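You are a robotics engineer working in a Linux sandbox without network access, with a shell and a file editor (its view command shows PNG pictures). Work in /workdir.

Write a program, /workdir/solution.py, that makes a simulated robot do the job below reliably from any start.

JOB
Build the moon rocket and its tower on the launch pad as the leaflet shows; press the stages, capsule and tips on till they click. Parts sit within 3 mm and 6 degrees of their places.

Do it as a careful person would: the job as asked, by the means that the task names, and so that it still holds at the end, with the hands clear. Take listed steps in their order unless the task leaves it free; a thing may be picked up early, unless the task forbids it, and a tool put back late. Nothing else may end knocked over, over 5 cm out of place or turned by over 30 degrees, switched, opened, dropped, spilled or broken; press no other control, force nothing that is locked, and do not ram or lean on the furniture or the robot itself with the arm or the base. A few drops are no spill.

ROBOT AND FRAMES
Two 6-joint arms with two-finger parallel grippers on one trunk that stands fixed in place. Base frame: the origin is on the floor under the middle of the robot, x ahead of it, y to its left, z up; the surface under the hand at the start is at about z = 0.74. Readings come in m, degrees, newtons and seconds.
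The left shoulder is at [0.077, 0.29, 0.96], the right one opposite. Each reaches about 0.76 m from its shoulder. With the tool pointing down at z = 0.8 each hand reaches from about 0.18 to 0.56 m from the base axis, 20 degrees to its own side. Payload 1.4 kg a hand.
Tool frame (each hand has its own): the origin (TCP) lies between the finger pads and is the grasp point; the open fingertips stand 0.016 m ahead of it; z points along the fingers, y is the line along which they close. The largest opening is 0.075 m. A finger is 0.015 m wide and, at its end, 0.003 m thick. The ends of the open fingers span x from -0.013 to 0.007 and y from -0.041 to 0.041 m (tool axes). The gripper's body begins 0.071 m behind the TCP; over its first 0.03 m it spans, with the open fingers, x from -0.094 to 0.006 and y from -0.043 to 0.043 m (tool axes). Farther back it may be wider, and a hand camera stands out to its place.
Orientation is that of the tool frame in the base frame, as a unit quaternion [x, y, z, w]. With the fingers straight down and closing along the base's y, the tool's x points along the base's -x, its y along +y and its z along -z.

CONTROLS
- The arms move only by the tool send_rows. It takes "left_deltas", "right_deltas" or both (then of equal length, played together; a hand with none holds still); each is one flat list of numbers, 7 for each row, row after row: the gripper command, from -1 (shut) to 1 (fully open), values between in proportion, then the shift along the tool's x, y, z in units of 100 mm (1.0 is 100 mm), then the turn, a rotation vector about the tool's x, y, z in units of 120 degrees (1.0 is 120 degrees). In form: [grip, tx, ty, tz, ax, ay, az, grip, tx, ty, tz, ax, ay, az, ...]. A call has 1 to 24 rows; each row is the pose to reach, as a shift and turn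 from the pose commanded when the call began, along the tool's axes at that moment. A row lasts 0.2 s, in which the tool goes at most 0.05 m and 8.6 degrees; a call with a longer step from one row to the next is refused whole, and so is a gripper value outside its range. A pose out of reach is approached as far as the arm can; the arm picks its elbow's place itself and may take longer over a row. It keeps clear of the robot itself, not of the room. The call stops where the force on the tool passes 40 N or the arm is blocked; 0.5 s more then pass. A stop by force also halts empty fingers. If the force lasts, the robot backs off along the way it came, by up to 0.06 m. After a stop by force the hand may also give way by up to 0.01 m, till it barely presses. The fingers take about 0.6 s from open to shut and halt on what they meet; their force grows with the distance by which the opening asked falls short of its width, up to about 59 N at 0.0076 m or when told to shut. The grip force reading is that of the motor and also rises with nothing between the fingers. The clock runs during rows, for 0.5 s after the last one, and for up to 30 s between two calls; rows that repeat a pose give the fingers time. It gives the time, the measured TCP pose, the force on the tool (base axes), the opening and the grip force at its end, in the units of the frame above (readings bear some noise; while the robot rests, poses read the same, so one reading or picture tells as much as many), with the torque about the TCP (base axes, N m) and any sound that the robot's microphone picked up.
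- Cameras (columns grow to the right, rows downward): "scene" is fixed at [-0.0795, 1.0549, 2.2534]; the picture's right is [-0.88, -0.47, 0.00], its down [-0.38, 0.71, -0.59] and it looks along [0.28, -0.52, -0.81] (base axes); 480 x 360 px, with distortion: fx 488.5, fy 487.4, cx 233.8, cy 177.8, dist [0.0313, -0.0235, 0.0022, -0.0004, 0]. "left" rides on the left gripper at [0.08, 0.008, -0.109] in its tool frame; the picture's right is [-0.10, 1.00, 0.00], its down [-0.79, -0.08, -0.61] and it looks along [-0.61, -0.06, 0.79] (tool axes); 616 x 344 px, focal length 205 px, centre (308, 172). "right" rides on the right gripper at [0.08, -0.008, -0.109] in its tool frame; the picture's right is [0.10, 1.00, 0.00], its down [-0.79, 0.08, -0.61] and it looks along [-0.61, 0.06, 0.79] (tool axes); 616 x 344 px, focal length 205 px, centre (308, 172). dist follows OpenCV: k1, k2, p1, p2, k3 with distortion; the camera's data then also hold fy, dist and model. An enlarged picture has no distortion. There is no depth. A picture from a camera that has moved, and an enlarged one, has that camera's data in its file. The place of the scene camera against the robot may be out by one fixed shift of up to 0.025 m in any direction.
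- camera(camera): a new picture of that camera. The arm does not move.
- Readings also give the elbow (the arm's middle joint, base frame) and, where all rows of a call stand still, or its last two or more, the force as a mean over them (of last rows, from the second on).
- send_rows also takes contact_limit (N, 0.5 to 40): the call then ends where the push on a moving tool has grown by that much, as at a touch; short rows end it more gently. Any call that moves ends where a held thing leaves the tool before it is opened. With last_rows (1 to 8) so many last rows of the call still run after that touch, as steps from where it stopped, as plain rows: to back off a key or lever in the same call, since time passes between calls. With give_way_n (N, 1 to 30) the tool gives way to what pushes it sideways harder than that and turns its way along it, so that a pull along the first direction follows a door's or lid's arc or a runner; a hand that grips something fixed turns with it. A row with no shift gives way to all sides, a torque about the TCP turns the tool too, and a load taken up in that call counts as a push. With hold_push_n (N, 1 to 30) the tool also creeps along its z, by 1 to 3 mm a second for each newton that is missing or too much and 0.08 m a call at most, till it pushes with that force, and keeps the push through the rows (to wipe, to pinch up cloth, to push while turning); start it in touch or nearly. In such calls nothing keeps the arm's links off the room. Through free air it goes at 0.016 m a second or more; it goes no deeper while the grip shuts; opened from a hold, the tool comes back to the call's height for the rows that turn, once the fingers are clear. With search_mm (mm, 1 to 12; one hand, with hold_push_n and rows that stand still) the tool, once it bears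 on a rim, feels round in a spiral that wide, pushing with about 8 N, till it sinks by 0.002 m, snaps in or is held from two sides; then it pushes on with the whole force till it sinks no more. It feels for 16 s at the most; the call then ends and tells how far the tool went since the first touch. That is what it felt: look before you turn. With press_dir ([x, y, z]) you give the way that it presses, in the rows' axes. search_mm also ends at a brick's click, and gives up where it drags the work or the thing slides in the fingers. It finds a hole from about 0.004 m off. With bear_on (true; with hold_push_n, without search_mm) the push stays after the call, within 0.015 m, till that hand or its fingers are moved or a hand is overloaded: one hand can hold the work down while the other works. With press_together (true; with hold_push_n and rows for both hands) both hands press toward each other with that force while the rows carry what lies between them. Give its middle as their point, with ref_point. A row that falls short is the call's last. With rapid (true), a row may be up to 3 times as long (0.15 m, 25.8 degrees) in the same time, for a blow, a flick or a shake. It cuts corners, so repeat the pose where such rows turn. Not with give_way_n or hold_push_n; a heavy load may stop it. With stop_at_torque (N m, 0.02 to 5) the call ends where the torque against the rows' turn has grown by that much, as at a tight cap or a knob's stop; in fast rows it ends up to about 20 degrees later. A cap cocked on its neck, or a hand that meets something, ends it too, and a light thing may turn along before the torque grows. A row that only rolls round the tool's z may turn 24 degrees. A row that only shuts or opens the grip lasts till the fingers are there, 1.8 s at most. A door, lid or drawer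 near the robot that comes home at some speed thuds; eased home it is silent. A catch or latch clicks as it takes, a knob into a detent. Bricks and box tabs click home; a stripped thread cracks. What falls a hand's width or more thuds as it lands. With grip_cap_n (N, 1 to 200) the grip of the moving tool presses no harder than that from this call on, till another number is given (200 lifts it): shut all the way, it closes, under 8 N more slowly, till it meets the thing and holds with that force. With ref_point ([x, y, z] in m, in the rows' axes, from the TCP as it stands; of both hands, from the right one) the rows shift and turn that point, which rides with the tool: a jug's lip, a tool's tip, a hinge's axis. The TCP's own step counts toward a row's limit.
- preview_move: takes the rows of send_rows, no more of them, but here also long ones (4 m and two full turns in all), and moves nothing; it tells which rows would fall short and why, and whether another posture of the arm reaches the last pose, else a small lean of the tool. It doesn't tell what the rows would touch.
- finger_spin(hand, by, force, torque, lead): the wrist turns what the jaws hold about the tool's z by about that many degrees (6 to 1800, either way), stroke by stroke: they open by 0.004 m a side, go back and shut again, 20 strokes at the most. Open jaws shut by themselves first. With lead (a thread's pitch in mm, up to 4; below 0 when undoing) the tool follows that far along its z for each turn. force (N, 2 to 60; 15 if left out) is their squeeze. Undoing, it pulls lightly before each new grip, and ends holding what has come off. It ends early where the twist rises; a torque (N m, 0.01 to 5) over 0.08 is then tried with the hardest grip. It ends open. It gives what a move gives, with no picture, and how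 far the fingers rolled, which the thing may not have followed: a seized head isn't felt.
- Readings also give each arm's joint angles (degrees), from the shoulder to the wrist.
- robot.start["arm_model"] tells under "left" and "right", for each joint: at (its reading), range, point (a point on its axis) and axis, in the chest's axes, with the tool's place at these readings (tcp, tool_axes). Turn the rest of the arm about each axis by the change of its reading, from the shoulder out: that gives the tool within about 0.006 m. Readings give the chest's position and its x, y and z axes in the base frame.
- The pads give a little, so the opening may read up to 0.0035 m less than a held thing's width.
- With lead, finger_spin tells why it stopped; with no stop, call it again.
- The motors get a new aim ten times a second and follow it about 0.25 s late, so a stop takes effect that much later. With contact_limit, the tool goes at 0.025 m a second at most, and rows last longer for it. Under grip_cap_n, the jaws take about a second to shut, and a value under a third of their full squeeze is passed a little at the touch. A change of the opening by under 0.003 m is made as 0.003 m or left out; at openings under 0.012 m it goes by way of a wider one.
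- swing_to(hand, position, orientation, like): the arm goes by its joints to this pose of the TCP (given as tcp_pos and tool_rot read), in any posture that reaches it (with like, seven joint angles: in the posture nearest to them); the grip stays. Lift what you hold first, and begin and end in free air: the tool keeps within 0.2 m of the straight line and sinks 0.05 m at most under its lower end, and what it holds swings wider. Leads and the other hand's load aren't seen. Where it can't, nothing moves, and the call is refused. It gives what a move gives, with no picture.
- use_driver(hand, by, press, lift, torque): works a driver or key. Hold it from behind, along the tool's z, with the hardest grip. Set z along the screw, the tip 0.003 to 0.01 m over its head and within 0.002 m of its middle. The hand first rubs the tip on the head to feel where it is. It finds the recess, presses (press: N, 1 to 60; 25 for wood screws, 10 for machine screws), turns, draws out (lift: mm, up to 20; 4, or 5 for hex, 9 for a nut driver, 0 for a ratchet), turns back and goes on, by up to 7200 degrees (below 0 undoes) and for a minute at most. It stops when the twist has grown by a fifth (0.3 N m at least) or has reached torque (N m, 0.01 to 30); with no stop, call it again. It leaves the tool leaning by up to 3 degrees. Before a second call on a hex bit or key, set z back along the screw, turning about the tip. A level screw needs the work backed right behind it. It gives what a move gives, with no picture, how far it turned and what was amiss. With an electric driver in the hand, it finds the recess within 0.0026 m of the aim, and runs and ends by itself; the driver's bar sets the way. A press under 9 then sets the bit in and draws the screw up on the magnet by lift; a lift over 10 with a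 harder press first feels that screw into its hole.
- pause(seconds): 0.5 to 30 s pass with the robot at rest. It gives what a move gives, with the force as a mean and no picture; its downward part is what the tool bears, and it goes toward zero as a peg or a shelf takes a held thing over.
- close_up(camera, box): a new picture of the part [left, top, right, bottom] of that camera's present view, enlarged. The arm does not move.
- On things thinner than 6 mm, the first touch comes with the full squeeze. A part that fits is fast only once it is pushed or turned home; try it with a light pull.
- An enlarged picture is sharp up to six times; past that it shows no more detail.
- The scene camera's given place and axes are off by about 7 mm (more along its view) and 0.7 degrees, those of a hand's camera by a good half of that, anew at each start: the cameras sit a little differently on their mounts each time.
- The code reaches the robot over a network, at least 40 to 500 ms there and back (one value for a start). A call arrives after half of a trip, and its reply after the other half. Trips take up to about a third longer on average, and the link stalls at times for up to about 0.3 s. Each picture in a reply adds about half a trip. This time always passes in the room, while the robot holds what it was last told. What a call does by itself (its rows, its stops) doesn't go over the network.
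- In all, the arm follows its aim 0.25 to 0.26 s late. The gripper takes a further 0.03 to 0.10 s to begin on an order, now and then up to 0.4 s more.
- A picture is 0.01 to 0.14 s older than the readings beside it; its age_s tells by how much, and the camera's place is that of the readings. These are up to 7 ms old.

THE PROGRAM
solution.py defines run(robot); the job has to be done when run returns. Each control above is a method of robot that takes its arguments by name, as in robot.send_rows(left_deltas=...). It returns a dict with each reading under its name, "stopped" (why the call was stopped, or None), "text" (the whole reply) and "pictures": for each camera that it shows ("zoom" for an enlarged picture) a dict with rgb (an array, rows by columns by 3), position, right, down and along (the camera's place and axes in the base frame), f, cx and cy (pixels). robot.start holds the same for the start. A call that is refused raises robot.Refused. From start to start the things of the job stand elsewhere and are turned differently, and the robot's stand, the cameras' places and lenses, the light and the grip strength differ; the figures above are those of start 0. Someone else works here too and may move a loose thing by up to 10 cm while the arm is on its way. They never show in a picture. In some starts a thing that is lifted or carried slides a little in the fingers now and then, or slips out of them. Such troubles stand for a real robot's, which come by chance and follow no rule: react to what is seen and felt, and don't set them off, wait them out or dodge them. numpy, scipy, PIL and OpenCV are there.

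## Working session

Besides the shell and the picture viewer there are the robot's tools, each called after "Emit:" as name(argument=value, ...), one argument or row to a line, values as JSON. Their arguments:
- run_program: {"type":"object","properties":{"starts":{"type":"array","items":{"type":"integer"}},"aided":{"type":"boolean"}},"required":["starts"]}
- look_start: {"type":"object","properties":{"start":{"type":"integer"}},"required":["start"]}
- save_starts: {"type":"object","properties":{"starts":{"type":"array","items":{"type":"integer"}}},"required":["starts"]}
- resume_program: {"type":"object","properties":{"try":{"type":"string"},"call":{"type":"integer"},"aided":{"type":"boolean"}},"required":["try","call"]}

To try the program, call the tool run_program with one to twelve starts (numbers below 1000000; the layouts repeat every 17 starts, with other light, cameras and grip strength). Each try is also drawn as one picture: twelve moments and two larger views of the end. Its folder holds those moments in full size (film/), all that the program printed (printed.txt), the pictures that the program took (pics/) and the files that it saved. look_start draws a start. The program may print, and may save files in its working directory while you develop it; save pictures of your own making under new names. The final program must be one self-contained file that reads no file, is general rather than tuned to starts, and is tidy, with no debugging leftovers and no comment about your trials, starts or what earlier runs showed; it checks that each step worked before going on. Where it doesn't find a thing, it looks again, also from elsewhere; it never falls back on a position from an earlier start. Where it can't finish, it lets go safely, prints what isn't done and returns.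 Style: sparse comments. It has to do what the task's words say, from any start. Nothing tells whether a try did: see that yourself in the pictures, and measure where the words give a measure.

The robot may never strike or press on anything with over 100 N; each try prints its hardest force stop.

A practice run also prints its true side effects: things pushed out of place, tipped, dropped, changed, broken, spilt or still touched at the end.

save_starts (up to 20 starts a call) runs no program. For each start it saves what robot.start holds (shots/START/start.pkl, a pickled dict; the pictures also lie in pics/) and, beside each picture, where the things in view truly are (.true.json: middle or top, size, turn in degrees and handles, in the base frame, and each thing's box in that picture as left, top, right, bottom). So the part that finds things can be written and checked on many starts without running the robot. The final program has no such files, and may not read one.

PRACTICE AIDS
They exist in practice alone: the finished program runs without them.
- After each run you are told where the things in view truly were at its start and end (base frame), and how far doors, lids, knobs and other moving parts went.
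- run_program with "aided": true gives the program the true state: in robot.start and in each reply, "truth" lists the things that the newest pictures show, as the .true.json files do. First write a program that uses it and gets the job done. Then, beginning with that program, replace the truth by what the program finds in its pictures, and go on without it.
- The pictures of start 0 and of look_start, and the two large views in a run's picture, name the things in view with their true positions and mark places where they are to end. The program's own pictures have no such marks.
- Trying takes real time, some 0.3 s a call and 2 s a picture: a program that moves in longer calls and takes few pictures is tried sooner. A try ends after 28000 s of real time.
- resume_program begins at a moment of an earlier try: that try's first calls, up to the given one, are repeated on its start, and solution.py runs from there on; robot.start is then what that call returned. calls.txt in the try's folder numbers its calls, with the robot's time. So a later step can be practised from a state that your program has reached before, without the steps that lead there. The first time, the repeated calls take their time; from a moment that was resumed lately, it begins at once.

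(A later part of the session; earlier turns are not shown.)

```bash
cd /workdir; cat dev/room.py dev/devrun.py dev/sol_dev.py dev/t25.py dev/t26.py dev/t27.py dev/tr.sh dev/ed.py
```

```text
from parts import *

MAT_SIZE = np.array([0.32, 0.8])
MAT = Shape().box(0, 320, 0, 800, -8, 0).done()
CARD = Shape().box(0, 1, -210, 210, 0, 297).done()
LEAFLET = Shape().prism([(0, -6), (272, 138), (272, 156), (0, 260)], 1, -214, 214, False).done()
WALL = Shape().box(0, 1200, -100, 0, -100, 800, False).done()
NONE, GROUND, GREY, DARK, RED, GOLD = range(6)


def lattice(low, high, step, z=0.0):
    x, y = np.meshgrid(np.arange(low[0], high[0], step), np.arange(low[1], high[1], step), indexing='ij')
    return np.stack([x, y, np.full(x.shape, z)], -1)


def clear_of_fingers(view):
    image = np.ones((view.h, view.w), np.uint8)
    for shape, T, _ in view.near:
        view.paint(image, shape, T, 0, max(3, int(view.f / 100)))
    return image


def cloth_mask(view, rim=0):
    red, blue = np.moveaxis(chroma(view.rgb) - view.cast, -1, 0)
    mask = cv2.morphologyEx(np.uint8((blue - red > 0.55) & (blue > 0.15)), cv2.MORPH_OPEN, np.ones((7, 7)))
    if mask.any():
        cv2.fillConvexPoly(mask, cv2.convexHull(cv2.findNonZero(cv2.dilate(mask, np.ones((2 * rim + 1,) * 2)))), 1)
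    return mask


def mat_corner(views):
    """The mat's near right corner, to the nearest grid line."""
    P = lattice((0.1, -0.6), (0.9, 0.8), 0.005, MAT_Z)
    votes = sum(v.sample((2 * green_mask(v.rgb) - 1) * clear_of_fingers(v), P) for v in views)
    total = cv2.integral(np.tanh(votes / 2))
    i, j = np.rint(MAT_SIZE / 0.005).astype(int)
    boxes = total[i:, j:] - total[:-i, j:] - total[i:, :-j] + total[:-i, :-j]
    corner = P[np.unravel_index(np.argmax(boxes), boxes.shape)]
    fit = fit_pose(MAT, shift(*corner), views, (0.01, 0.01) + (1e-5,) * 4, 0.012)
    return np.round(fit.T[:2, 3], 2)


class Room:
    """The mat, the table under it and the leaflet behind it."""

    def __init__(self, corner):
        self.low, self.high = corner, corner + MAT_SIZE
        self.table = corner - (0.06, 0.29), self.high + (0.3, 0.2)
        self.leaflet = []
        self.fixtures = [(MAT_PEGS, shift(*corner, MAT_Z)), (WALL, shift(0, corner[1] - 0.325, TABLE_Z))]

    def inset(self, P, box=None):
        low, high = box or (self.low, self.high)
        return np.minimum(*(np.minimum(P[..., k] - low[k], high[k] - P[..., k]) for k in (0, 1)))

    def floor(self, P, margin=0.0):
        return np.where(self.inset(P) > -margin, MAT_Z, TABLE_Z)

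    def labels(self, view, known=()):
        """For each pixel: bare ground, the colour of what hides it, or nothing to go by."""
        small = view.on_plane(np.moveaxis(np.mgrid[1.5:view.h:4, 1.5:view.w:4][::-1], 0, -1), MAT_Z)
        mat, table = (cv2.resize(self.inset(small, box).clip(-1, 1), (view.w, view.h)) for box in (None, self.table))
        free = clear_of_fingers(view) * (table > 0)
        for shape, T in (*self.leaflet, *known):
            view.paint(free, shape, T, 0, 2)
        light = cv2.GaussianBlur(view.rgb, (0, 0), 1.2).max(2)
        red, blue = np.moveaxis(chroma(view.rgb) - view.cast * (light[..., None] < 245), -1, 0)
        free[cloth_mask(view, 7) > 0] = 0
        green = (red < -0.19) & (mat > -0.006)
        wood = blue[(free > 0) & (mat < -0.01)]
        pale = min(np.percentile(wood, 60), -0.2) if len(wood) > 2000 else -0.36
        wood = (blue < np.where(light < 245, 0.6 * pale - 0.025, -0.1)) & (red > -0.06) & (mat < 0.006)
        levels = [np.percentile(light[m], 60) if m.sum() > 1000 else usual for m, usual in ((green & (free > 0), 110), (wood & (free > 0), 190))]
        dark = light < np.where(mat > 0, 0.5 * levels[0], 0.42 * levels[1])
        out = np.select([(red > 0.5) & (light > 35), (blue < -0.68) & (light > 35), dark, green | wood], [RED, GOLD, DARK, GROUND], GREY)
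        return (out * free).astype(np.uint8)

    def find_leaflet(self, views):
        """It stands where no picture shows the table; it leans back from the front edge of that patch."""
        P = lattice((self.high[0] - 0.03, self.low[1] - 0.15), self.high + (0.22, 0), 0.004, TABLE_Z)
        seen = np.array([v.sample(self.labels(v), P) for v in views])
        covered = (seen > GROUND).sum(0) > 3 * (seen == GROUND).sum(0)
        covered = cv2.morphologyEx(covered.astype(np.uint8), cv2.MORPH_CLOSE, np.ones((3, 3)))
        count, parts, stats, _ = cv2.connectedComponentsWithStats(cv2.morphologyEx(covered, cv2.MORPH_OPEN, np.ones((5, 25))))
        if count < 2:
            return
        patch = parts == 1 + np.argmax(stats[1:, cv2.CC_STAT_AREA])
        columns = np.nonzero(patch.any(0))[0]
        x, y = P[patch.argmax(0)[columns], columns, :2].T
        slope, base = theilslopes(x, y, method='joint')[:2]
        y = y[np.abs(x - base - slope * y) < 0.012]
        middle = (y.min() + y.max()) / 2
        lean = shift(z=0.007) @ turn(1, rad(29))
        T = shift(base + slope * middle - 0.009, middle, TABLE_Z) @ turn(2, -np.arctan(slope)) @ lean
        self.leaflet = [(LEAFLET, fit_pose(CARD, T, views, (0.006, 0.02, 1e-5, 1e-5, 1e-5, 0.03), 0.02).T @ inv(lean))]

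    def find_cloth(self, views):
        P = lattice((self.low[0], self.high[1]), self.high + 0.3, 0.01, TABLE_Z + 0.015)
        seen = np.array([v.sample((1 + cloth_mask(v)) * clear_of_fingers(v), P) for v in views])
        patch = P[(seen == 2).sum(0) > 0.4 * (seen > 0).sum(0) + 0.5, :2] / MM
        if len(patch) > 20:
            pile = Shape().solid([(*p + rim, z) for p in patch for rim in square(0, 0, 10) for z in (0, 40)])
            self.fixtures.append((pile.done(), shift(z=TABLE_Z)))


def colour_cast(views):
    """How far the camera shows the mat off its usual colour."""
    return np.median(np.vstack([chroma(v.rgb)[green_mask(v.rgb)][::20] for v in views]), 0) - (-0.31, -0.16)
"""Development wrapper: tracing, overlays and checkpoints round the real program."""
import os,sys,json,pickle,time,traceback,io
os.environ['OMP_NUM_THREADS']=os.environ['OPENBLAS_NUM_THREADS']='1'
import job as J, arm as A, tools, cv2, numpy as np
from job import *
cv2.setNumThreads(1)
np.set_printoptions(precision=1,suppress=True,linewidth=200)
class Spy:
    def __init__(s,robot): s.robot=robot; s.start=robot.start; s.n=0; s.truth={}; s.Refused=robot.Refused; s.t=0
    def __getattr__(s,name):
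        f=getattr(s.robot,name)
        def call(**k):
            s.n+=1; r=f(**k); s.last=r; s.t=r.get('time',s.t)
            if r.get('truth'): s.truth=r['truth']
            if name in('send_rows','pause'):
                t=[l for l in r['text'].split('\n') if not l.startswith(('left_','right_','time','chest','left ','right ','stops so far'))]
                if r['stopped'] or t: log('   !!',r['stopped'],t)
            return r
        return call
OUT=None; SPY=None; CFG={}
def log(*a):
    print('%4d'%SPY.n,*a,file=OUT,flush=True)
def mm(v): return np.r_[v[:3]*1000,deg(v[3:])] if len(v)==6 else np.asarray(v)*1000
KINDS={k.name:k for k in KIT}; SHAPES={id(k.shape):k.name for k in KIT}
class P(pickle.Pickler):
    def persistent_id(s,o):
        if isinstance(o,Kind): return ('k',o.name)
        if isinstance(o,Step): return ('s',STEPS.index(o))
        if isinstance(o,Spy): return ('r',0)
class U(pickle.Unpickler):
    def persistent_load(s,p): return {'k':lambda:KINDS[p[1]],'s':lambda:STEPS[p[1]],'r':lambda:SPY}[p[0]]()
def wrapm(cls,name,before=None,after=None):
    f=getattr(cls,name)
    def g(*a,**k):
        if before: before(*a,**k)
        r=f(*a,**k)
        if after: after(r,*a,**k)
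        return r
    setattr(cls,name,g)
def truth_of(name,near):
    from t4 import NAME
    th=SPY.truth if isinstance(SPY.truth,list) else SPY.truth.get('things',[])
    c=[t for t in th if t['name'] in NAME and NAME[t['name']].name==name]
    if not c: return ''
    t=min(c,key=lambda t:norm(near-t['centre'])); return 'true %s y%s t%s'%(mm(np.array(t['centre'])-near),t['yaw'],t['tilt'])
def install():
    os.makedirs('ov',exist_ok=True); os.makedirs('ck',exist_ok=True)
    def fitted(r,shape,T,views,*a,depth=2,**k):
        who=sys._getframe(depth).f_code.co_name; name=SHAPES.get(id(shape),'group')
        log('  fit',who,name,'sc %.2f n %d'%(r.score,r.count),'d',mm(gap(T@shift(*shape.middle),r.T@shift(*shape.middle))),'sd',mm(np.sqrt(np.diag(r.cov)))[:3],truth_of(name,apply(r.T,shape.middle)))
        oth=a[2] if len(a)>2 else k.get('others',())
        cv2.imwrite('ov/%04d_%s_%s.jpg'%(SPY.n,who,name.replace(' ','')),tools.draw(views[-1],[(shape,r.T)],1,0.8,oth),[1,80])
        if CFG.get('keep'):
            vs=[v.posed(v.T) for v in views]
            for v in vs: v.cache={}
            with open('ov/%04d_%s_%s.pkl'%(SPY.n,who,name.replace(' ','')),'wb') as f: P(f).dump((shape,T,vs,a,k))
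    wrapm(J,'fit_pose',after=fitted); wrapm(J,'fit_round',after=lambda r,shape,T,enough,steps,*a:fitted(r,shape,T,*a,depth=3)); wrapm(A,'fit_round',after=lambda r,*a:log('EYE %.2f'%r.score))
    def ck(job,*a,**k):
        with open('ck/%d.pkl'%SPY.n,'wb') as f: P(f).dump(job)
    def planned(m,pl,T,*a,**k):
        tilt=lambda T:deg(np.arccos(-T[2,2]))*(1 if T[2,0]>0 else -1)
        log('PLAN t%.0f cpu%.0f'%(SPY.t,time.process_time()),pl.kind.name,mm(T[:3,3]),m and '%s cost %.1f w%.0f tilt %.0f->%.0f %s H%s'%(m.arm.hand,m.cost,m.width*1000,tilt(m.start@m.H),tilt((m.start if m.end is None else m.end)@m.H),'visit' if m.end is None else 'seat' if m.rest is None else 'rest %s %.0f'%(mm(m.rest[:3,3]),deg(np.arccos(m.rest[2,2]))),mm(m.H[:3,3])))
    wrapm(Job,'advance',ck); wrapm(Planner,'plan',after=planned); wrapm(Planner,'visit',after=planned)
    for n in ('seat','set_down','seek','press_home'): wrapm(Job,n,lambda job,*a,n=n,**k:log(n))
    def at(tag):
        def f(r,arm,T,*a,**k): log('  '+tag,'err',mm(gap(T,arm.tool())),'F',arm.force,'w %.1f'%(arm.width*1000),*([np.array(a[0])[-1]] if tag=='push' else []))
        return f
    for n in ('line','settle','push'): wrapm(Arm,n,after=at(n))
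    wrapm(Arm,'grip',after=lambda r,arm,*a,**k:log('  grip %.1f -> %.1f'%(arm.opening*1000,arm.width*1000),'f',SPY.last[arm.hand+'_gripper_force']))
    wrapm(Job,'go',after=lambda r,job,arm,*a,**k:log('  go',arm.hand,deg(arm.q).round()))
    wrapm(Arm,'recalibrate',after=lambda r,arm,vs:log('  cal n%d'%len(arm.cal.seen),mm(gap(vs[0].T,r[0].T))))
    wrapm(Job,'lower',after=lambda r,job,arm,aim,step:log('LOWER',step.kind.name,r,mm(gap(aim,arm.tool()@arm.hold))))
    wrapm(Job,'search',after=lambda r,job,*a:log('SEARCH',[(t.kind.name,mm(t.T[:3,3]).round(),round(deg(np.arccos(t.T[2,2].clip(-1,1))))) for t in r] if len(r)<5 else len(r),'lost',[t.kind.name for t in job.things if t.lost]))
    wrapm(Job,'confirm',after=lambda r,job,arm,thing,step:log('DONE',step.kind.name,job.clicked()))
    wrapm(Setback,'__init__',lambda s,*a:log('SETBACK',*a))
def run(robot,main):
    global OUT,SPY
    OUT=open('trace.txt','w'); SPY=Spy(robot)
    if os.path.exists('/workdir/dev/cfg.json'): CFG.update(json.load(open('/workdir/dev/cfg.json')))
    install(); job=None
    if robot.start.get('time',1)>0.01:
        job=U(open(CFG['resume'],'rb')).load(); SPY.n=int(os.path.basename(CFG['resume'])[:-4])
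    try: main(SPY,job,CFG)
    except Exception:
        traceback.print_exc(file=OUT); print(traceback.format_exc()[-400:])
    pickle.dump(A.LOG,open('log.pkl','wb'))
    log('END t%.0f cpu%.0f'%(SPY.t,time.process_time()))
import sys
sys.path.insert(0,'/workdir/dev')
import devrun
from job import *
def main(robot,job,cfg):
    if job is None:
        job=Job(robot); job.survey()
    for step in STEPS[:cfg.get('steps',99)]:
        job.do(step)
    job.clear_way()
def run(robot): devrun.run(robot,main)
import os; os.environ['OMP_NUM_THREADS']=os.environ['OPENBLAS_NUM_THREADS']='1'
import sys,pickle,time
from job import *
np.set_printoptions(precision=0,suppress=True,linewidth=200)
K={k.name:k for k in KIT}
def fake(s):
    f,R0,cals,eyes=pickle.load(open(f'/tmp/fd{s}.pkl','rb')); R=Room(R0.low); R.leaflet=[(LEAFLET,T) for _,T in R0.leaflet]; R.fixtures+=R0.fixtures[2:]
    job=Job.__new__(Job); job.room=R; job.arms=[]; job.things=[]; job.last=None
    for h in BASE:
        a=Arm.__new__(Arm); a.hand=h; a.cal=cals[h]; a.eye=eyes[h]; a.q=PARK[h]; a.play=np.zeros(6); a.opening=a.width=0.05; a.held=None; job.arms.append(a)
    for n,T in f:
        t=Thing(K[n],K[n].resting(T,R)); t.lost=False; job.things.append(t)
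        if K[n] in STANDS: R.fixtures.append((STANDS[K[n]],t.T))
        if K[n] is PAD: job.pad=t
    return job
tilt=lambda T:deg(np.arccos(-T[2,2]))*(1 if T[2,0]>0 else -1)
def chain(job,verbose=False):
    out=[]
    for step in STEPS:
        parts=sorted([t for t in job.things if t.kind is step.kind and not t.step],key=lambda t:norm((t.T-job.pad.T)[:2,3])); t=parts[0]
        txt=step.kind.name.split()[-1 if step.kind in(TIP,TOWER) else 0]+'%s:'%(t.T[:2,3]*1000); worst=0
        for hop in range(6):
            m=job.planner(t).plan(t.T,job.pad.T@step.seat,step)
            if m is None: txt+='FAIL'; worst=99; break
            a=m.arm; T0,T1=m.start@m.H,m.end@m.H; worst=max(worst,m.cost)
            a.held=None; a.opening=a.width=m.width+0.01; ok=job.space(a).route(a,a.joints(T0@shift(z=-BACK))) is not None
            a.q=a.joints(shift(z=LIFT+0.01)@T0@shift(z=-.025)); a.held=t; a.hold=inv(m.H); a.opening=a.width=m.width
            ok2=not np.isnan(a.q).any() and job.space(a,t).route(a,a.joints(shift(z=step.rise)@T1 if m.rest is None else shift(z=LIFT+0.01)@T1@shift(z=-.025))) is not None; a.q=PARK[a.hand]; a.held=None
            worst+=10*(not ok or not ok2)
            txt+=' %s%.1f(%d,%d|e%.0f,%.0f)%s%s%s'%(a.hand[0].upper(),m.cost,tilt(T0),tilt(T1),deg(a.joints(T0)[2]),deg(a.joints(T1)[2]),'' if ok else '!in','' if ok2 else '!out','' if m.rest is None else 'u' if m.rest[2,2]>.99 else 'l')
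            if m.rest is None: break
            t.T=m.rest
        t.T,t.step=job.pad.T@step.seat,step
        if step.clicks:
            m=job.planner(t,LEDGES).visit(t.T,step)
            txt+=' V'+('%s%.1f(%d,e%.0f)'%(m.arm.hand[0],m.cost,tilt(m.start@m.H),deg(m.arm.joints(m.start@m.H)[2])) if m else 'FAIL')
            if not m or m.cost>3: worst=99
        if worst>5.5 or verbose: out.append(txt)
    return out
if __name__=='__main__':
    for s in map(int,sys.argv[1:]):
        t0=time.time(); job=fake(s); print(s,'pad',job.pad.T[:2,3]*1000,'mat',job.room.low*1000,*chain(job),'%.0fs'%(time.time()-t0),sep='\n   ' if 0 else ' | ',flush=True)
from t25 import *
def top(job,sc=700):
    im=np.full((int(0.75*sc),int(1.3*sc),3),235,np.uint8)
    px=lambda P:np.int32(np.c_[(0.7-P[:,1])*sc,(0.9-P[:,0])*sc])
    R=job.room; cv2.fillConvexPoly(im,px(np.array([R.low,(R.low[0],R.high[1]),R.high,(R.high[0],R.low[1])])),(150,190,150))
    for shape,T in R.leaflet+R.fixtures+job.bodies():
        col={GREY:(130,130,130),DARK:(30,30,30),RED:(0,0,220),GOLD:(0,170,230)}.get(getattr(shape,'colour',0),(200,120,60))
        for pl,P in shape.solids: cv2.fillConvexPoly(im,cv2.convexHull(px(apply(T,P))),col)
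    for a in job.arms:
        c=px(apply(a.cal.base(),BASE[a.hand][None]))[0]
        for r in (0.5,0.6,0.7): cv2.circle(im,tuple(map(int,c)),int(r*sc),(180,180,255),1)
    return im
if __name__=='__main__':
    ims=[]
    for s in map(int,sys.argv[1:]):
        im=top(fake(s)); cv2.putText(im,str(s),(10,30),0,1,(0,0,0),2); ims.append(im)
    cv2.imwrite('../pics/a.png',np.vstack([np.hstack(ims[k:k+2]) for k in range(0,len(ims),2)]))
from t25 import *
import plan
np.set_printoptions(precision=1)
PEG={CAPSULE:gripping(CAPSULE,[(0, 0, 27, 34, 90, 7, (31.5, 33), 0.8)], 135, ((-1, 6), (-1, 11), (1, 14)))}
def best(job,t,H=HOLDS):
    pl=job.planner(t,H); T=t.T if t.kind.fold or t.T[2,2]>0.99 else frame_z(t.T[:3,2],-EZ,t.T[:3,3])
    c=(pl.rate(T@pl.holds.spins)+pl.fees(())-1).min(0).reshape(2,-1); return c.min(1)
for s in range(17):
    job=fake(s); now={t:best(job,t) for t in job.things if t is not job.pad}; peg=[best(job,t,PEG) for t in now if t.kind is CAPSULE][0]; txt=''
    for step in STEPS:
        t=sorted([t for t in job.things if t.kind is step.kind and not t.step],key=lambda t:norm((t.T-job.pad.T)[:2,3]))[0]
        c=best(job,t)
        if c.min()>1.6: txt+=' | %s%s %s->%s'%(t.kind.name,(t.T[:2,3]*1000).round(),now[t],c)+(' peg %s->%s'%(peg,best(job,t,PEG)) if t.kind is CAPSULE else '')
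        t.T,t.step=job.pad.T@step.seat,step
        if s==16 and t.kind is CAPSULE:
            for H in LEDGES[CAPSULE].H:
                T=t.T@LEDGES[CAPSULE].spins@H; q=np.array([a.joints(T) for a in job.arms]); q2=np.array([a.joints(shift(z=0.035)@T) for a in job.arms]); q3=np.array([a.joints(T@shift(z=-BACK)) for a in job.arms])
                print(round(tilt(T[0])),[deg(joint_room(x)).max(1) for x in (q,q2,q3)])
    print(s,txt,flush=True)
#!/bin/bash
# brief view of a run's traces
for d in /workdir/runs/$1_start*; do echo "== $(basename $d) $(tail -1 $d/trace.txt | cut -c1-60) done $(grep -c DONE $d/trace.txt) plans $(grep -c PLAN $d/trace.txt)"; grep -E 'SETBACK|SEARCH \[|thud|stopped|press_home|Error|Impasse|None$' $d/trace.txt | cut -c1-${2:-130} | head -${3:-25}; done
def sub(p,pairs):
    s=open(p).read()
    for a,b in pairs:
        assert s.count(a)==1,(p,a,s.count(a)); s=s.replace(a,b)
    open(p,'w').write(s)
```

```bash
cd /workdir; cat dev/kin.py dev/vis.py dev/shapes.py | head -620
```

```text
import numpy as np
from scipy.spatial.transform import Rotation as Rot

rad, deg = np.radians, np.degrees
norm = np.linalg.norm
EX, EY, EZ = np.eye(3)
MM = 0.001


def unit(v):
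    v = np.asarray(v, float)
    return v / np.maximum(norm(v, axis=-1, keepdims=True), 1e-12)


def rotv(v):
    return Rot.from_rotvec(np.asarray(v, float)).as_matrix()


def logr(R):
    return Rot.from_matrix(R).as_rotvec()


def turn(axis, angle):
    """Rotation (4x4) about the coordinate axis 0, 1 or 2; the angle may be an array."""
    angle = np.asarray(angle, float)
    T = np.zeros(angle.shape + (4, 4))
    i, j = (axis + 1) % 3, (axis + 2) % 3
    T[..., axis, axis] = T[..., 3, 3] = 1
    T[..., i, i] = T[..., j, j] = np.cos(angle)
    T[..., j, i] = np.sin(angle)
    T[..., i, j] = -np.sin(angle)
    return T


def pose(R=None, p=(0, 0, 0)):
    R, p = np.eye(3) if R is None else np.asarray(R), np.asarray(p, float)
    T = np.zeros(np.broadcast_shapes(R.shape[:-2], p.shape[:-1]) + (4, 4))
    T[..., :3, :3], T[..., :3, 3], T[..., 3, 3] = R, p, 1
    return T


def shift(x=0.0, y=0.0, z=0.0):
    return pose(None, np.stack(np.broadcast_arrays(x, y, z), -1))


def inv(T):
    Rt = np.swapaxes(T[..., :3, :3], -1, -2)
    return pose(Rt, -(Rt @ T[..., :3, 3:])[..., 0])


def apply(T, P):
    return np.asarray(P) @ np.swapaxes(T[..., :3, :3], -1, -2) + (T[..., None, :3, 3] if T.ndim > 2 else T[:3, 3])


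def twist(v):
    return pose(rotv(v[3:]), v[:3])


def gap(A, B):
    """Shift and rotation vector, in world axes, that take the pose A to B."""
    return np.r_[B[:3, 3] - A[:3, 3], logr(B[:3, :3] @ A[:3, :3].T)]


def moved(T, v):
    return pose(rotv(v[3:]) @ T[:3, :3], T[:3, 3] + v[:3])


def frame_z(z, x_hint, p):
    z = unit(z)
    y = unit(np.cross(z, x_hint))
    return pose(np.stack([np.cross(y, z), y, z + 0 * y], -1), p)


def wrap(a, period=2 * np.pi):
    return (a + period / 2) % period - period / 2


UPPER, FORE, FORE_OFF, WRIST, TOOL, TOOL_OFF = 0.264, 0.245, 0.06, 0.0737, 0.1666, 0.044
BASE = {'left': np.array([0.06, 0.3, 0.96]), 'right': np.array([0.06, -0.3, 0.96])}
SIDE = {'left': 1, 'right': -1}
Q_MIN, Q_MAX = rad([-148, -88, 16, -88, -88, -118]), rad([148, 118, 175, 88, 88, 118])
AXES = (2, 1, 1, 1, 0, 2)
LINKS = [shift(0.02), shift(z=UPPER), shift(-FORE_OFF, 0, FORE), shift(z=WRIST), shift(z=TOOL), shift(TOOL_OFF)]


def frames(hand, q):
    """Frames of the six joints (yaw, shoulder, elbow, pitch, side, roll) and of the TCP."""
    T, out = pose(None, BASE[hand]), []
    for j in range(6):
        T = T @ turn(AXES[j], q[..., j])
        out.append(T)
        T = T @ LINKS[j]
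    return out + [T]


def fk(hand, q):
    return frames(hand, q)[-1]


def jacobian(hand, q, point=None):
    F = frames(hand, q)
    point = F[6][:3, 3] if point is None else point
    axes = np.array([F[j][:3, AXES[j]] for j in range(6)])
    return np.vstack([np.cross(axes, point - np.array([f[:3, 3] for f in F[:6]])).T, axes.T])


def ik(hand, T):
    """Joint angles, elbow up; NaN where the pose is out of reach."""
    z = T[..., :3, 2]
    w = T[..., :3, 3] - TOOL_OFF * T[..., :3, 0] - TOOL * z - BASE[hand]
    yaw = np.arctan2(w[..., 1], w[..., 0])
    ahead = z[..., 0] * np.cos(yaw) + z[..., 1] * np.sin(yaw)
    side = np.arcsin(np.clip(z[..., 0] * np.sin(yaw) - z[..., 1] * np.cos(yaw), -1, 1))
    pitch = wrap(np.arctan2(ahead, z[..., 2]) - 2.2) + 2.2
    r = np.hypot(w[..., 0], w[..., 1]) - 0.02 - WRIST * np.sin(pitch)
    h = w[..., 2] - WRIST * np.cos(pitch)
    fore = np.hypot(FORE, FORE_OFF)
    c = (r * r + h * h - UPPER ** 2 - fore ** 2) / (2 * UPPER * fore)
    bend = np.where(np.abs(c) <= 1, np.arccos(np.clip(c, -1, 1)), np.nan)
    shoulder = np.arctan2(r, h) - np.arctan2(fore * np.sin(bend), UPPER + fore * c)
    elbow = bend + np.arctan2(FORE_OFF, FORE)
    M = inv(turn(2, yaw) @ turn(1, pitch) @ turn(0, side)) @ T
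    return np.stack([yaw, shoulder, elbow, pitch - shoulder - elbow, side, np.arctan2(M[..., 1, 0], M[..., 0, 0])], -1)


def joint_room(q):
    return np.nan_to_num(np.minimum(q - Q_MIN, Q_MAX - q), nan=-1).min(-1)


def read_joints(reply, hand):
    """Joint angles from the joint readings and the finer TCP reading together."""
    s, a = SIDE[hand], reply[hand + '_joint angles']
    q = rad([-s * a[0], a[1], a[3], a[4], s * (90 - a[5]), -s * a[6]])
    T = pose(Rot.from_quat(reply[hand + '_tool_rot']).as_matrix(), reply[hand + '_tcp_pos'])
    weight = np.repeat([10.0, 0.5], 3)
    A = np.vstack([jacobian(hand, q) * weight[:, None], np.eye(6)])
    return q + np.linalg.lstsq(A, np.r_[gap(fk(hand, q), T) * weight, np.zeros(6)], rcond=None)[0]


LINK_MASS = np.array([0, 1.47, 0.98, 0.47, 0.4, 0.8])
PLAY = rad([0.19, 0.04, 0.04, 0.08, 0.06, 0.03])
MOUNT = {'left': twist([0.0796, 0.0087, -0.1102, -0.4963, -0.5476, 1.602]),
         'right': twist([0.0802, -0.0074, -0.1096, -0.5335, -0.4836, 1.4146])}


def leeway(hand, q):
    """How far the posture is from the ends of the joints and from the trunk, as an angle."""
    F = frames(hand, q)
    lens = (F[6] @ MOUNT[hand])[..., :3, 3]
    ahead = np.min([F[4][..., 0, 3], F[5][..., 0, 3], lens[..., 0] + np.maximum(0, lens[..., 2] - 0.88)], 0) - 0.18
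    return np.fmin(joint_room(q), np.minimum(4 * ahead, rad(142) - q[..., 2]))


def weight_torque(hand, q):
    F = frames(hand, q)
    P = np.stack([f[..., :3, 3] for f in F[:6]], -2)
    axes = np.stack([f[..., :3, k] for f, k in zip(F, AXES)], -2)
    centres = (P + np.roll(P, -1, -2)) / 2
    centres[..., 4, :] = P[..., 4, :] + 0.02 * F[5][..., :3, 2]
    centres[..., 5, :] = P[..., 4, :] + 0.07 * F[5][..., :3, 2] + 0.01 * F[5][..., :3, 0]
    beyond = np.triu(np.ones((6, 6))) * LINK_MASS
    lever = beyond @ centres - beyond.sum(1)[:, None] * P
    return 9.81 * (lever[..., 0] * axes[..., 1] - lever[..., 1] * axes[..., 0])


class Calibration:
    """Where an arm's camera truly is, given the readings; fitted to camera poses seen on the mat's grid.

    The unknowns: shift and turn of the arm's base, joint offsets, camera mount, sag under weight, play."""
    MEAN = np.r_[0, 0, -0.003, 0, rad(-0.8), 0, np.zeros(12), rad([0, 0.045, 0.05, 0.33, 0.75, 0.5]), -0.85 * PLAY]
    SPREAD = np.r_[0.02, 0.006, 0.004, rad([0.3, 0.6, 2.5]), rad([0.01, 0.5, 0.5, 2.2, 1.8, 1.8]), [0.004] * 3,
                   rad([0.5, 0.7, 0.7]), rad([0.001, 0.01, 0.03, 0.08, 0.15, 0.4]), rad([0.05, 0.02, 0.02, 0.02, 0.03, 0.02])]
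    NOISE = np.r_[0.0004, 0.0005, 0.0004, rad([0.07, 0.07, 0.09])]

    def __init__(self, hand):
        self.hand, self.seen = hand, []
        self.mean, self.p, self.cov = self.MEAN.copy(), self.MEAN.copy(), np.diag(self.SPREAD ** 2)

    def base(self):
        return shift(*BASE[self.hand]) @ twist(self.p[:6]) @ shift(*-BASE[self.hand])

    def mount(self):
        return MOUNT[self.hand] @ twist(self.p[12:18])

    def bend(self, q, play=0):
        return self.p[6:12] + self.p[18:24] * weight_torque(self.hand, q) + self.p[24:30] * play

    def camera(self, q, play=0):
        return self.base() @ fk(self.hand, q + self.bend(q, play)) @ self.mount()

    def slopes(self, q, play, C):
        J = jacobian(self.hand, q, C[:3, 3])
        base = np.eye(6)
        base[:3, 3:] = np.cross(np.eye(3), C[:3, 3] - BASE[self.hand]).T
        return np.hstack([base, J, np.kron(np.eye(2), C[:3, :3]), J * weight_torque(self.hand, q), J * play])

    def fit(self, first=False):
        for with_y in (0, 0, 1, 1) if first else (1, 1):
            H = np.diag(self.SPREAD ** -2.0)
            g = H @ (self.mean - self.p)
            rows = []
            for q, play, seen, x_period, cov in self.seen:
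                C = self.camera(q, play)
                rows.append((gap(C, seen), self.slopes(q, play, C), x_period, cov))
            centre = np.angle(sum(np.exp(2j * np.pi * row[0][1] / 0.01) for row in rows)) / (2 * np.pi) * 0.01
            for e, J, x_period, cov in rows:
                e[0], e[1] = wrap(e[0], x_period), wrap(e[1] - centre, 0.01) + centre
                W = np.linalg.inv(cov + np.diag(self.NOISE ** 2 + np.eye(6)[1] * (1 - with_y)))
                if len(rows) > 7:
                    W /= np.sqrt(1 + e @ W @ e / 30)
                H += J.T @ W @ J
                g += J.T @ W @ e
            self.cov = np.linalg.inv(H)
            self.p = self.p + self.cov @ g
import copy
import cv2
from kin import *

MAT_Z, TABLE_Z = 0.748, 0.74


class View:
    """A picture with its pinhole, the camera's pose T and the bodies near the lens that hide things."""

    def __init__(self, picture, T, cast):
        self.rgb, self.T, self.cast = np.ascontiguousarray(picture['rgb']), T, cast
        self.f, self.c = float(picture['f']), np.array([picture['cx'], picture['cy']], float) - 0.5
        self.h, self.w = self.rgb.shape[:2]
        self.near, self.cache = [], {}

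    def blurred(self, step):
        level = int(round(np.log2(step) * 1.5))
        if level not in self.cache:
            self.cache[level] = cv2.GaussianBlur(self.rgb.astype(np.float32), (0, 0), 0.7 * 2 ** (level / 1.5))
        return self.cache[level]

    def posed(self, T):
        """The same picture, with the camera's pose given anew."""
        view = copy.copy(self)
        view.T, view.near = T, [(shape, T @ inv(self.T) @ Tn, slack) for shape, Tn, slack in self.near]
        return view

    def pix(self, Pc):
        return Pc[..., :2] / np.maximum(Pc[..., 2:], 1e-3) * self.f + self.c

    def project(self, P):
        return self.pix((np.asarray(P) - self.T[:3, 3]) @ self.T[:3, :3])

    def sample(self, image, P):
        """What an image of this view's size holds where the points fall; 0 outside."""
        Pc = (np.asarray(P) - self.T[:3, 3]) @ self.T[:3, :3]
        u, v = np.moveaxis(np.rint(self.pix(Pc)).astype(int), -1, 0)
        inside = (u >= 0) & (u < self.w) & (v >= 0) & (v < self.h) & (Pc[..., 2] > 0)
        return image[v * inside, u * inside] * inside

    def paint(self, image, shape, T, value, rim=3):
        """Fills the shape's silhouette."""
        for _, points in shape.solids:
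            P = apply(inv(self.T) @ T, points)
            front, back = P[P[:, 2] > 0.005], P[P[:, 2] <= 0.005]
            if len(front):
                cut = front[:, None] + (back - front[:, None]) * ((0.005 - front[:, None, 2:]) / (back[:, 2:] - front[:, None, 2:]))
                hull = cv2.convexHull(self.pix(np.vstack([front, cut.reshape(-1, 3)])).clip(-3e4, 3e4).round().astype(np.int32))
                cv2.fillConvexPoly(image, hull, value)
                if rim:
                    cv2.polylines(image, [hull], True, value, 2 * rim)
        return image

    def rays(self, uv):
        uv = np.asarray(uv, float)
        return np.concatenate([(uv - self.c) / self.f, np.ones(uv.shape[:-1] + (1,))], -1)

    def on_plane(self, uv, z):
        d = self.rays(uv) @ self.T[:3, :3].T
        return self.T[:3, 3] + d * ((z - self.T[2, 3]) / np.minimum(d[..., 2:], -1e-3))


def green_mask(rgb):
    f = cv2.GaussianBlur(rgb, (0, 0), 1.5).astype(np.float32) + 4
    r, g, b = f[..., 0], f[..., 1], f[..., 2]
    return (g > 1.1 * r) & (g > 0.98 * b) & (g > 25)


def chroma(rgb):
    """Logarithms of red and of blue over green."""
    f = np.log(cv2.GaussianBlur(rgb.astype(np.float32), (0, 0), 1.2) + 4)
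    return f[..., ::2] - f[..., 1:2]


def ridge_points(view):
    """Rays through the thin bright lines on the mat, the planes that hold those lines, and their strength."""
    g = cv2.GaussianBlur(np.log(view.rgb.astype(np.float32) @ np.float32([0.45, 0.35, 0.2]) + 30), (0, 0), 1.1)
    gy, gx = np.gradient(g)
    gxx, gyy, gxy = (cv2.Sobel(g, cv2.CV_32F, *order, ksize=3) / 4 for order in ((2, 0), (0, 2), (1, 1)))
    half = np.hypot((gxx - gyy) / 2, gxy)
    low = (gxx + gyy) / 2 - half
    angle = 0.5 * np.arctan2(-2 * gxy, gyy - gxx)
    nx, ny = np.cos(angle), np.sin(angle)
    t = -(gx * nx + gy * ny) / np.minimum(low, -1e-6)
    mask = cv2.erode(green_mask(view.rgb).astype(np.uint8), np.ones((5, 5), np.uint8), borderValue=0) > 0
    ok = mask & (low < -0.003) & (np.abs(t) < 0.55) & (np.abs(low + 2 * half) < -0.6 * low)
    v, u = np.nonzero(ok)
    ray = view.rays(np.c_[u + (t * nx)[ok], v + (t * ny)[ok]])
    return ray, unit(np.cross(ray, np.c_[-ny[ok], nx[ok], 0 * u])), -low[ok], np.full(len(u), view.f)


def grid_pose(views, T0):
    """The camera's pose from the mat's grid: a line at every cm, a heavy one at every 5 cm of x. Also x's period and the doubt."""
    ray, normal, power, f = (np.concatenate(x) for x in zip(*map(ridge_points, views)))
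    steep = -unit(ray @ T0[:3, :3].T)[:, 2]
    keep = np.nonzero((steep > 0.2) & (0.01 * f * steep ** 2 * norm(ray, axis=1) > 4 * (T0[2, 3] - MAT_Z)))[0]
    if len(keep) < 600:
        return None
    luck = np.minimum(power[keep], np.percentile(power[keep], 60)) * np.random.default_rng(0).random(len(keep))
    keep = keep[np.argsort(-luck)[:9000]]
    ray, normal, power, f = ray[keep], normal[keep], power[keep], f[keep]
    weight = np.minimum(power / np.median(power), 3)
    for trust in (0.03, 0.003, 0.0003):
        R = T0[:3, :3]
        for scale in (0.15, 0.12, 0.1, 0.08, 0.06, 0.05, 0.04, 0.04):
            n = normal @ R.T
            axis = (np.abs(n[:, 0]) < np.abs(n[:, 1])).astype(int)
            along = np.eye(3)[1 - axis]
            e, J = (n * along).sum(1), np.cross(n, along)
            w = weight / (1 + (e / scale) ** 2) ** 2
            w /= w.sum()
            R = rotv(np.linalg.solve((J.T * w) @ J + trust * np.eye(3), trust * logr(T0[:3, :3] @ R.T) - J.T @ (w * e))) @ R
        ok = np.abs(e) < 0.15
        if min((axis[ok] == 0).sum(), (axis[ok] == 1).sum()) > 150:
            found = lay_grid(pose(R, T0[:3, 3]), ray[ok], axis[ok], weight[ok], f[ok], power[ok])
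            if found and norm(gap(T0, found[0])[3:]) < rad(10):
                return found
    return None


def lay_grid(T0, ray, axis, weight, f, power):
    R, p, each = T0[:3, :3], T0[:3, 3], np.arange(len(ray))
    d = ray @ R.T
    flat, height = d[:, :2] / np.maximum(-d[:, 2:], 0.05), p[2] - MAT_Z
    sample = flat[::max(1, len(flat) // 150)]
    near = np.exp(-((flat - sample[:, None]) ** 2).sum(2) * (height / 0.06) ** 2) * weight / (1 + (flat ** 2).sum(1))
    centre = sample[np.argmax(np.minimum(near @ (axis == 0), near @ (axis == 1)))]
    far = norm(flat - centre, axis=1) * height
    close = far < 0.11
    heights = np.maximum(height + np.arange(-0.035, 0.035, 0.001), 0.02)
    wave = np.exp(2j * np.pi * heights[:, None] * (flat - centre)[each, axis][close] / 0.01 - (far[close] / 0.055) ** 2) * weight[close]
    sums = np.stack([wave[:, axis[close] == k].sum(1) for k in (0, 1)], 1)
    best = np.argmax(np.abs(sums).sum(1))
    p = np.r_[p[:2] + wrap(-np.angle(sums[best]) / (2 * np.pi) * 0.01 - p[:2] - centre * heights[best], 0.01), MAT_Z + heights[best]]
    for reach in (0.05, 0.05, 0.06, 0.08, 0.1, 0.13, 0.17, 0.22, 0.3, 1, 1, 1):
        d = ray @ R.T
        d[:, 2] = np.minimum(d[:, 2], -0.05)
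        s = (MAT_Z - p[2]) / d[:, 2]
        x = (p + d * s[:, None])[each, axis]
        e = wrap(x, 0.01)
        g = np.eye(3)[axis] - EZ * (d[each, axis] / d[:, 2])[:, None]
        J = np.c_[g, np.cross(d * s[:, None], g)]
        pixel = norm(g, axis=1) * np.maximum(s, 0.01) / f
        sigma = np.minimum(0.0015, pixel * 0.7 + (0.0006 if reach < 1 else 0.00005))
        w = weight * (far < reach) / (1 + (e / sigma) ** 2) ** 2 / pixel ** 2
        H = (J.T * w) @ J + np.diag([1e2] * 3 + [1e3] * 3)
        step = -np.linalg.solve(H, J.T @ (w * e))
        p, R = p + step[:3], rotv(step[3:]) @ R
    hit = np.abs(e) < np.minimum(0.001, pixel + 0.0001)
    if np.average(hit, weights=weight) < 0.7 or np.diag(np.linalg.inv(H))[3:].max() > rad(0.1) ** 2:
        return None
    mass = np.bincount(np.round(x / 0.01).astype(int) % 5, power * hit * (axis == 0), 5)
    p[0] -= 0.01 * np.argmax(mass)
    return pose(R, p), 0.05 if mass.max() > 2 * np.sort(mass)[-2] else 0.01, 30 * np.linalg.inv(H)
from vis import *
from scipy.spatial import ConvexHull
from scipy.stats import theilslopes


class Shape:
    """A rigid body made of turned and flat-faced pieces, given in millimetres."""

    def __init__(self):
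        self.solids, self.cones, self.rows, self.holes = [], [], [], []

    def line(self, a, b, n1, n2=None, step=2.0):
        a, b = np.array(a, float), np.array(b, float)
        k = max(1, int(round(norm(b - a) / step)))
        P = a + (b - a) * (np.arange(k)[:, None] + 0.5) / k
        self.rows.append(np.c_[P * MM, np.tile(np.r_[unit(b - a), unit(n1), unit(n1 if n2 is None else n2), 0], (k, 1))])
        return self

    def circle(self, r, z, n1, n2=None, at=(0, 0), keep=None, faint=False):
        """n1 and n2 are the (outward, upward) normals of the faces that meet in it; a faint one shows only as a contour."""
        a = np.linspace(0, 2 * np.pi, max(16, int(np.pi * r)), endpoint=False) + 0.05
        out = np.c_[np.cos(a), np.sin(a), 0 * a]
        P = out * r + (*at, z)
        rows = np.c_[P * MM, np.cross(EZ, out), unit(out * n1[0] + EZ * n1[1]), unit(out * (n2 or n1)[0] + EZ * (n2 or n1)[1]), 0 * a + faint]
        self.rows.append(rows if keep is None else rows[keep(P)])
        return self

    def solid(self, points):
        planes = np.unique(np.round(ConvexHull(np.array(points, float) * MM).equations, 6), axis=0)
        self.solids.append((planes, np.array(points, float) * MM))
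        return self

    def lathe(self, profile, at=(0, 0), smooth=25, keep=None):
        """The profile runs from the bottom to the top as (radius, height) pairs."""
        p = np.array([(0, profile[0][1]), *profile, (0, profile[-1][1])], float)
        d = unit(np.diff(p, axis=0))
        n = np.c_[d[:, 1], -d[:, 0]]
        ring = np.c_[np.cos(np.arange(12) * np.pi / 6), np.sin(np.arange(12) * np.pi / 6)]
        piece = []
        for i in range(1, len(p) - 1):
            self.circle(*p[i], tuple(n[i - 1]), tuple(n[i]), at, keep, d[i - 1] @ d[i] > np.cos(rad(smooth)))
            if p[i + 1, 1] > p[i, 1]:
                self.cones.append(np.r_[at, p[i], p[i + 1]] * MM)
            piece.append(np.c_[ring * p[i, 0] + at, np.full(12, p[i, 1])])
            if i == len(p) - 2 or d[i - 1, 0] * d[i, 1] - d[i - 1, 1] * d[i, 0] < -1e-6:
                if np.ptp(np.vstack(piece)[:, 2]) > 0:
                    self.solid(np.vstack(piece))
                piece = piece[-1:]
        return self

    def prism(self, outline, axis, low, high, edges=True):
        """A convex outline, counter-clockwise about the given coordinate axis, drawn out along it."""
        ends = [np.roll(np.c_[np.full(len(outline), c), outline], axis, 1) for c in (low, high)]
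        e = np.eye(3)[axis]
        side = unit(np.cross(np.roll(ends[0], -1, 0) - ends[0], e))
        for i in range(len(outline) if edges else 0):
            self.line(ends[0][i], ends[1][i], side[i - 1], side[i])
            for V, n in zip(ends, (-e, e)):
                self.line(V[i], V[(i + 1) % len(V)], side[i], n)
        return self.solid(np.vstack(ends))

    def box(self, x0, x1, y0, y1, z0, z1, edges=True):
        return self.prism([(x0, y0), (x1, y0), (x1, y1), (x0, y1)], 2, z0, z1, edges)

    def hole(self, r, top, at=(0, 0)):
        self.holes.append(np.r_[at, r] * MM)
        return self.circle(r, top, (0, 1), at=at).circle(r, 0, (0, -1), at=at)

    def loop(self, corners, z, n=EZ):
        for a, b in zip(corners, corners[1:] + corners[:1]):
            self.line((*a, z), (*b, z), n)
        return self

    def done(self):
        self.edges = np.vstack(self.rows) if self.rows else np.zeros((0, 13))
        self.cones = np.array(self.cones).reshape(-1, 6)
        self.planes = np.vstack([s[0] for s in self.solids]).astype(np.float32)
        self.first = np.cumsum([0] + [len(s[0]) for s in self.solids[:-1]])
        self.points = np.vstack([s[1] for s in self.solids])
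        self.low, self.high = self.points.min(0), self.points.max(0)
        self.middle = (self.low + self.high) / 2
        self.radius = norm(self.points - self.middle, axis=1).max()
        return self

    def distance(self, P):
        """A lower bound of each point's distance from the body; below 0 inside."""
        d = np.asarray(P, np.float32) @ self.planes[:, :3].T + self.planes[:, 3]
        d = np.maximum.reduceat(d, self.first, axis=-1).min(-1)
        for x, y, r in self.holes:
            d = np.maximum(d, r - np.hypot(P[..., 0] - x, P[..., 1] - y))
        return d

    def hides(self, P, eye, slack=0.0004):
        """Which of the points lie behind the body as seen from the eye; all in the body's frame."""
        out = np.zeros(len(P), bool)
        d = P - eye
        t = np.clip((d @ (self.middle - eye)) / (d * d).sum(1), 0, 1)
        near = norm(eye + d * t[:, None] - self.middle, axis=1) < self.radius + max(0, -slack)
        if near.any():
            a = P[near].astype(np.float32) @ self.planes[:, :3].T + (self.planes[:, 3] + np.float32(slack))
            b = self.planes[:, :3] @ eye.astype(np.float32) + (self.planes[:, 3] + np.float32(slack))
            with np.errstate(divide='ignore', invalid='ignore'):
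                t = a / (a - b)
            enter = np.maximum.reduceat(np.where(a > 0, np.where(b > 0, 2, t), 0), self.first, axis=1)
            leave = np.minimum.reduceat(np.where((b > 0) & (a <= 0), t, 1), self.first, axis=1)
            out[near] = (enter < leave).any(1)
        return out

    def outline(self, eye):
        """Points and directions of the edges and contours that face the eye."""
        E = self.edges
        to_eye = unit(eye - E[:, :3])
        one, two = (E[:, 6:9] * to_eye).sum(1), (E[:, 9:12] * to_eye).sum(1)
        facing = np.where(E[:, 12], one * two < 0, np.maximum(one, two) > 0.03)
        P, D = [E[facing, :3]], [E[facing, 3:6]]
        for x, y, r0, z0, r1, z1 in self.cones:
            c = (r0 + (r1 - r0) * (eye[2] - z0) / (z1 - z0)) / np.hypot(eye[0] - x, eye[1] - y)
            if abs(c) < 0.98:
                k = max(1, int(np.hypot(z1 - z0, r1 - r0) / 0.0015))
                for a in np.arctan2(eye[1] - y, eye[0] - x) + np.array([-1, 1]) * np.arccos(c):
                    A, B = (np.array([x + r * np.cos(a), y + r * np.sin(a), z]) for r, z in ((r0, z0), (r1, z1)))
                    P.append(A + (B - A) * (np.arange(k)[:, None] + 0.5) / k)
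                    D.append(np.tile(unit(B - A), (k, 1)))
        return np.vstack(P), np.vstack(D)


class Group:
    """Shapes that move as one; their poses are given in the group's frame."""

    def __init__(self, members, middle):
        self.members, self.middle = members, middle

    def outline(self, eye):
        lines = [(T, *shape.outline(apply(inv(T), eye))) for shape, T in self.members]
        return np.vstack([apply(T, P) for T, P, _ in lines]), np.vstack([D @ T[:3, :3].T for T, _, D in lines])

    def hides(self, P, eye):
        return np.any([shape.hides(apply(inv(T), P), apply(inv(T), eye)) for shape, T in self.members], 0)


def visible_outline(shape, T, view, others=(), most=400):
    eye = view.T[:3, 3]
    P, D = shape.outline(apply(inv(T), eye))
    W = apply(T, P)
    uv = view.project(W)
    keep = np.nonzero((uv > 3).all(1) & (uv < (view.w - 4, view.h - 4)).all(1) & ((W - eye) @ view.T[:3, 2] > 0.02))[0]
    keep = keep[np.linspace(0, len(keep) - 1, min(len(keep), 2 * most)).astype(int)]
    keep = keep[~shape.hides(P[keep], apply(inv(T), eye))]
    for other, To, *slack in (*others, *view.near):
        keep = keep[~other.hides(apply(inv(To), W[keep]), apply(inv(To), eye), *slack)]
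    keep = keep[np.linspace(0, len(keep) - 1, min(len(keep), most)).astype(int)]
    return P[keep], D[keep]


def edge_profiles(view, uv, n, reach):
    """Edge strength along each normal, within reach pixels either way; also the step between samples."""
    step = max(1.0, reach / 7)
    image = view.blurred(step)
    k = np.arange(-int(np.ceil(reach / step)) - 2, int(np.ceil(reach / step)) + 3) * step
    at = (uv[:, None] + n[:, None] * k[:, None]).astype(np.float32)
    side = (n[:, None, ::-1] * (1, -1) * 1.3 * step).astype(np.float32)
    v = sum(cv2.remap(image, at + s * side, None, cv2.INTER_LINEAR, borderMode=cv2.BORDER_REPLICATE) for s in (-1, 0, 1)) / 3
    level = cv2.blur(v, (7, 1), borderType=cv2.BORDER_REPLICATE)[:, 1:-1] + 18
    g = (v[:, 2:] - v[:, :-2]) / level
    mean = g.mean(2)
    return np.sqrt(mean ** 2 + 3 * ((g - mean[..., None]) ** 2).sum(2)), k[1:-1], step


def find_edges(view, uv, n, reach):
    """Offsets and strengths of the three best edges on each normal."""
    g, k, step = edge_profiles(view, uv, n, reach)
    a, b, c = g[:, :-2], g[:, 1:-1], g[:, 2:]
    peak = np.where((b >= a) & (b > c), b, 0)
    offset = k[1:-1] + step * 0.5 * (a - c) / np.minimum(a - 2 * b + c, -1e-6)
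    best = np.argsort(-peak, axis=1)[:, :3]
    peak, offset = np.take_along_axis(peak, best, 1), np.take_along_axis(offset, best, 1)
    power = peak ** 2 / (peak ** 2 + 0.07 ** 2) * np.sqrt(peak / (peak.max(1, keepdims=True) + 1e-6))
    return np.where(peak > 0, offset, 0), power


def edge_rows(shape, T, view, P, D):
    W = apply(T, P)
    uv = view.project(W)
    tangent = view.project(W + 1e-4 * D @ T[:3, :3].T) - uv
    n = unit(tangent)[:, ::-1] * (1, -1)
    Pc = apply(inv(view.T), W)
    g = np.c_[n, -(n * Pc[:, :2]).sum(1) / Pc[:, 2]] * (view.f / Pc[:, 2:]) @ view.T[:3, :3].T
    seen = np.clip(norm(tangent, axis=1) / 1e-4 * Pc[:, 2] / view.f, 0, 1)
    return uv, n, np.c_[g, np.cross(W - apply(T, shape.middle), g)], seen


class Fit:
    def __init__(self, T, score, count, cov):
        self.T, self.score, self.count, self.cov = T, score, count, cov


def fit_pose(shape, T, views, spread=(0.01,) * 3 + (0.2,) * 3, reach=0.005, others=(), most=300, axes=None, fine=2.5):
    """Moves the shape till its outline lies on the pictures' edges. spread: how far the first guess may be out."""
    T0, centre = T, shape.middle
    A = np.kron(np.eye(2), np.eye(3) if axes is None else axes)
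    prior = A @ np.diag(np.asarray(spread, float) ** -2) @ A.T
    scale = [v.f / norm(apply(T, centre) - v.T[:3, 3]) for v in views]
    steps = max(1, int(np.ceil(np.log(max(reach * max(scale) / fine, 1.01)) / np.log(1.7))))
    H, hit, count = prior, 0.0, 0.0
    for it in range(steps + 2):
        if it in (0, 2, steps):
            samples = [visible_outline(shape, T, v, others, most if it >= steps else most // 2) for v in views]
        J, offset, power, width, seen = [], [], [], [], []
        for v, (P, D), s in zip(views, samples, scale):
            if len(P) > 5:
                px = max(fine, reach * s / 1.7 ** it) if it < steps else fine
                uv, n, rows, w = edge_rows(shape, T, v, P, D)
                o, p = find_edges(v, uv, n, px)
                J.append(rows), offset.append(o), power.append(p), width.append(np.full(len(P), px)), seen.append(w)
        if not J:
            return Fit(T0, 0.0, 0, np.linalg.inv(prior))
        J, offset, power, width, seen = map(np.concatenate, (J, offset, power, width, seen))
        back = gap(T @ shift(*centre), T0 @ shift(*centre))
        x = np.zeros(6)
        for narrow in (0.6, 0.4, 0.28, 0.22):
            sigma = width * narrow
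            like = power * np.exp(-0.5 * ((offset - (J @ x)[:, None]) / sigma[:, None]) ** 2)
            total = like.sum(1)
            w = seen * total / (total + 0.15) / (sigma ** 2 + 0.5) / 6
            H = prior + (J.T * w) @ J
            x = np.linalg.solve(H, prior @ back + J.T @ (w * (like * offset).sum(1) / (total + 1e-9)))
        T = moved(T @ shift(*centre), x) @ shift(*-centre)
        hit = (power * np.exp(-0.5 * ((offset - (J @ x)[:, None]) / 0.8) ** 2)).max(1) @ seen
        count = seen.sum()
    return Fit(T, hit / max(count, 1), count, np.linalg.inv(H))


def fit_round(shape, T, enough, steps, *args):
    """The best fit from the pose and, as long as none scores enough, from shifted ones."""
    best = fit_pose(shape, T, *args)
    for step in steps:
        if best.score < enough:
            best = max(best, fit_pose(shape, shift(*step) @ T, *args), key=lambda fit: fit.score)
    return best
```

```bash
cd /workdir; ls runs | tail -30; grep -n -E 'PLAN|SETBACK|DONE' runs/026_start35/trace.txt | tail -22 | cut -c1-170
```

```text
019_start4
020_start11
020_start4
021_start11
021_start2
021_start4
022_start11
023_start2
024_start2
025_start11
025_start2
025_start26
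025_start27
025_start28
025_start4
026_start34
026_start35
026_start37
026_start39
026_start46
026_start47
027_start39
028_start35
029_start35
030_start28
030_start37
030_start39
031_start35
032_start35
033_start35
586: 635 SETBACK the booster tip is not home yet
587: 635 PLAN t1029 cpu86 booster tip [435.8 185.6 892.7] left cost 1.3 w14 tilt -15->-15 visit H[-5.7  0.  45.9]
604: 650 SETBACK the booster tip has not clicked
605: 650 PLAN t1054 cpu87 booster tip [437.1 186.1 892.6] left cost 2.5 w14 tilt -22->-22 visit H[-5.1  0.  45.3]
610: 654 SETBACK the booster tip is not where it was
670: 755 PLAN t1243 cpu146 booster tip [ 475.6 -116.5  762.8] left cost 4.9 w25 tilt -41->60 seat H[10.8  0.  18.4]
768: 845 SETBACK the booster tip does not go on
777: 853 PLAN t1414 cpu150 booster tip [540.2 321.  748. ] left cost 3.5 w25 tilt -0->-0 seat H[-1.  0. 22.]
781: 858 SETBACK the booster tip is not where it was
791: 877 PLAN t1447 cpu159 booster tip [526.8 335.8 762.8] left cost 8.2 w25 tilt -3->-3 rest [418.6 -44.9 762.8] 101 H[11.   0.   6.6]
812: 900 PLAN t1493 cpu165 booster tip [420.6 -48.2 762.8] left cost 6.0 w25 tilt -33->68 seat H[11.6  0.  16.9]
916: 995 SETBACK the booster tip does not go on
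925:1004 PLAN t1675 cpu173 booster tip [399.8 273.5 762.8] left cost 7.3 w25 tilt -33->68 seat H[11.6  0.  16.9]
1029:1099 SETBACK the booster tip does not go on
1038:1108 PLAN t1852 cpu182 booster tip [399.7 273.4 762.8] left cost 8.3 w25 tilt -41->60 seat H[10.8  0.  18.4]
1139:1199 SETBACK the booster tip does not go on
1148:1208 PLAN t2020 cpu189 booster tip [548.2 307.5 762.8] left cost 9.1 w25 tilt -49->52 seat H[ 9.7  0.  19.7]
1152:1212 SETBACK the booster tip is not where it was
1162:1231 PLAN t2054 cpu198 booster tip [555.  317.4 762.8] left cost 9.7 w25 tilt -49->52 seat H[ 9.7  0.  19.7]
1267:1326 SETBACK the booster tip does not go on
1276:1334 PLAN t2228 cpu206 booster tip [543.5 321.5 748. ] left cost 4.9 w25 tilt -30->-30 seat H[-6.4  0.  20. ]
1378:1426 SETBACK the booster tip does not go on
```

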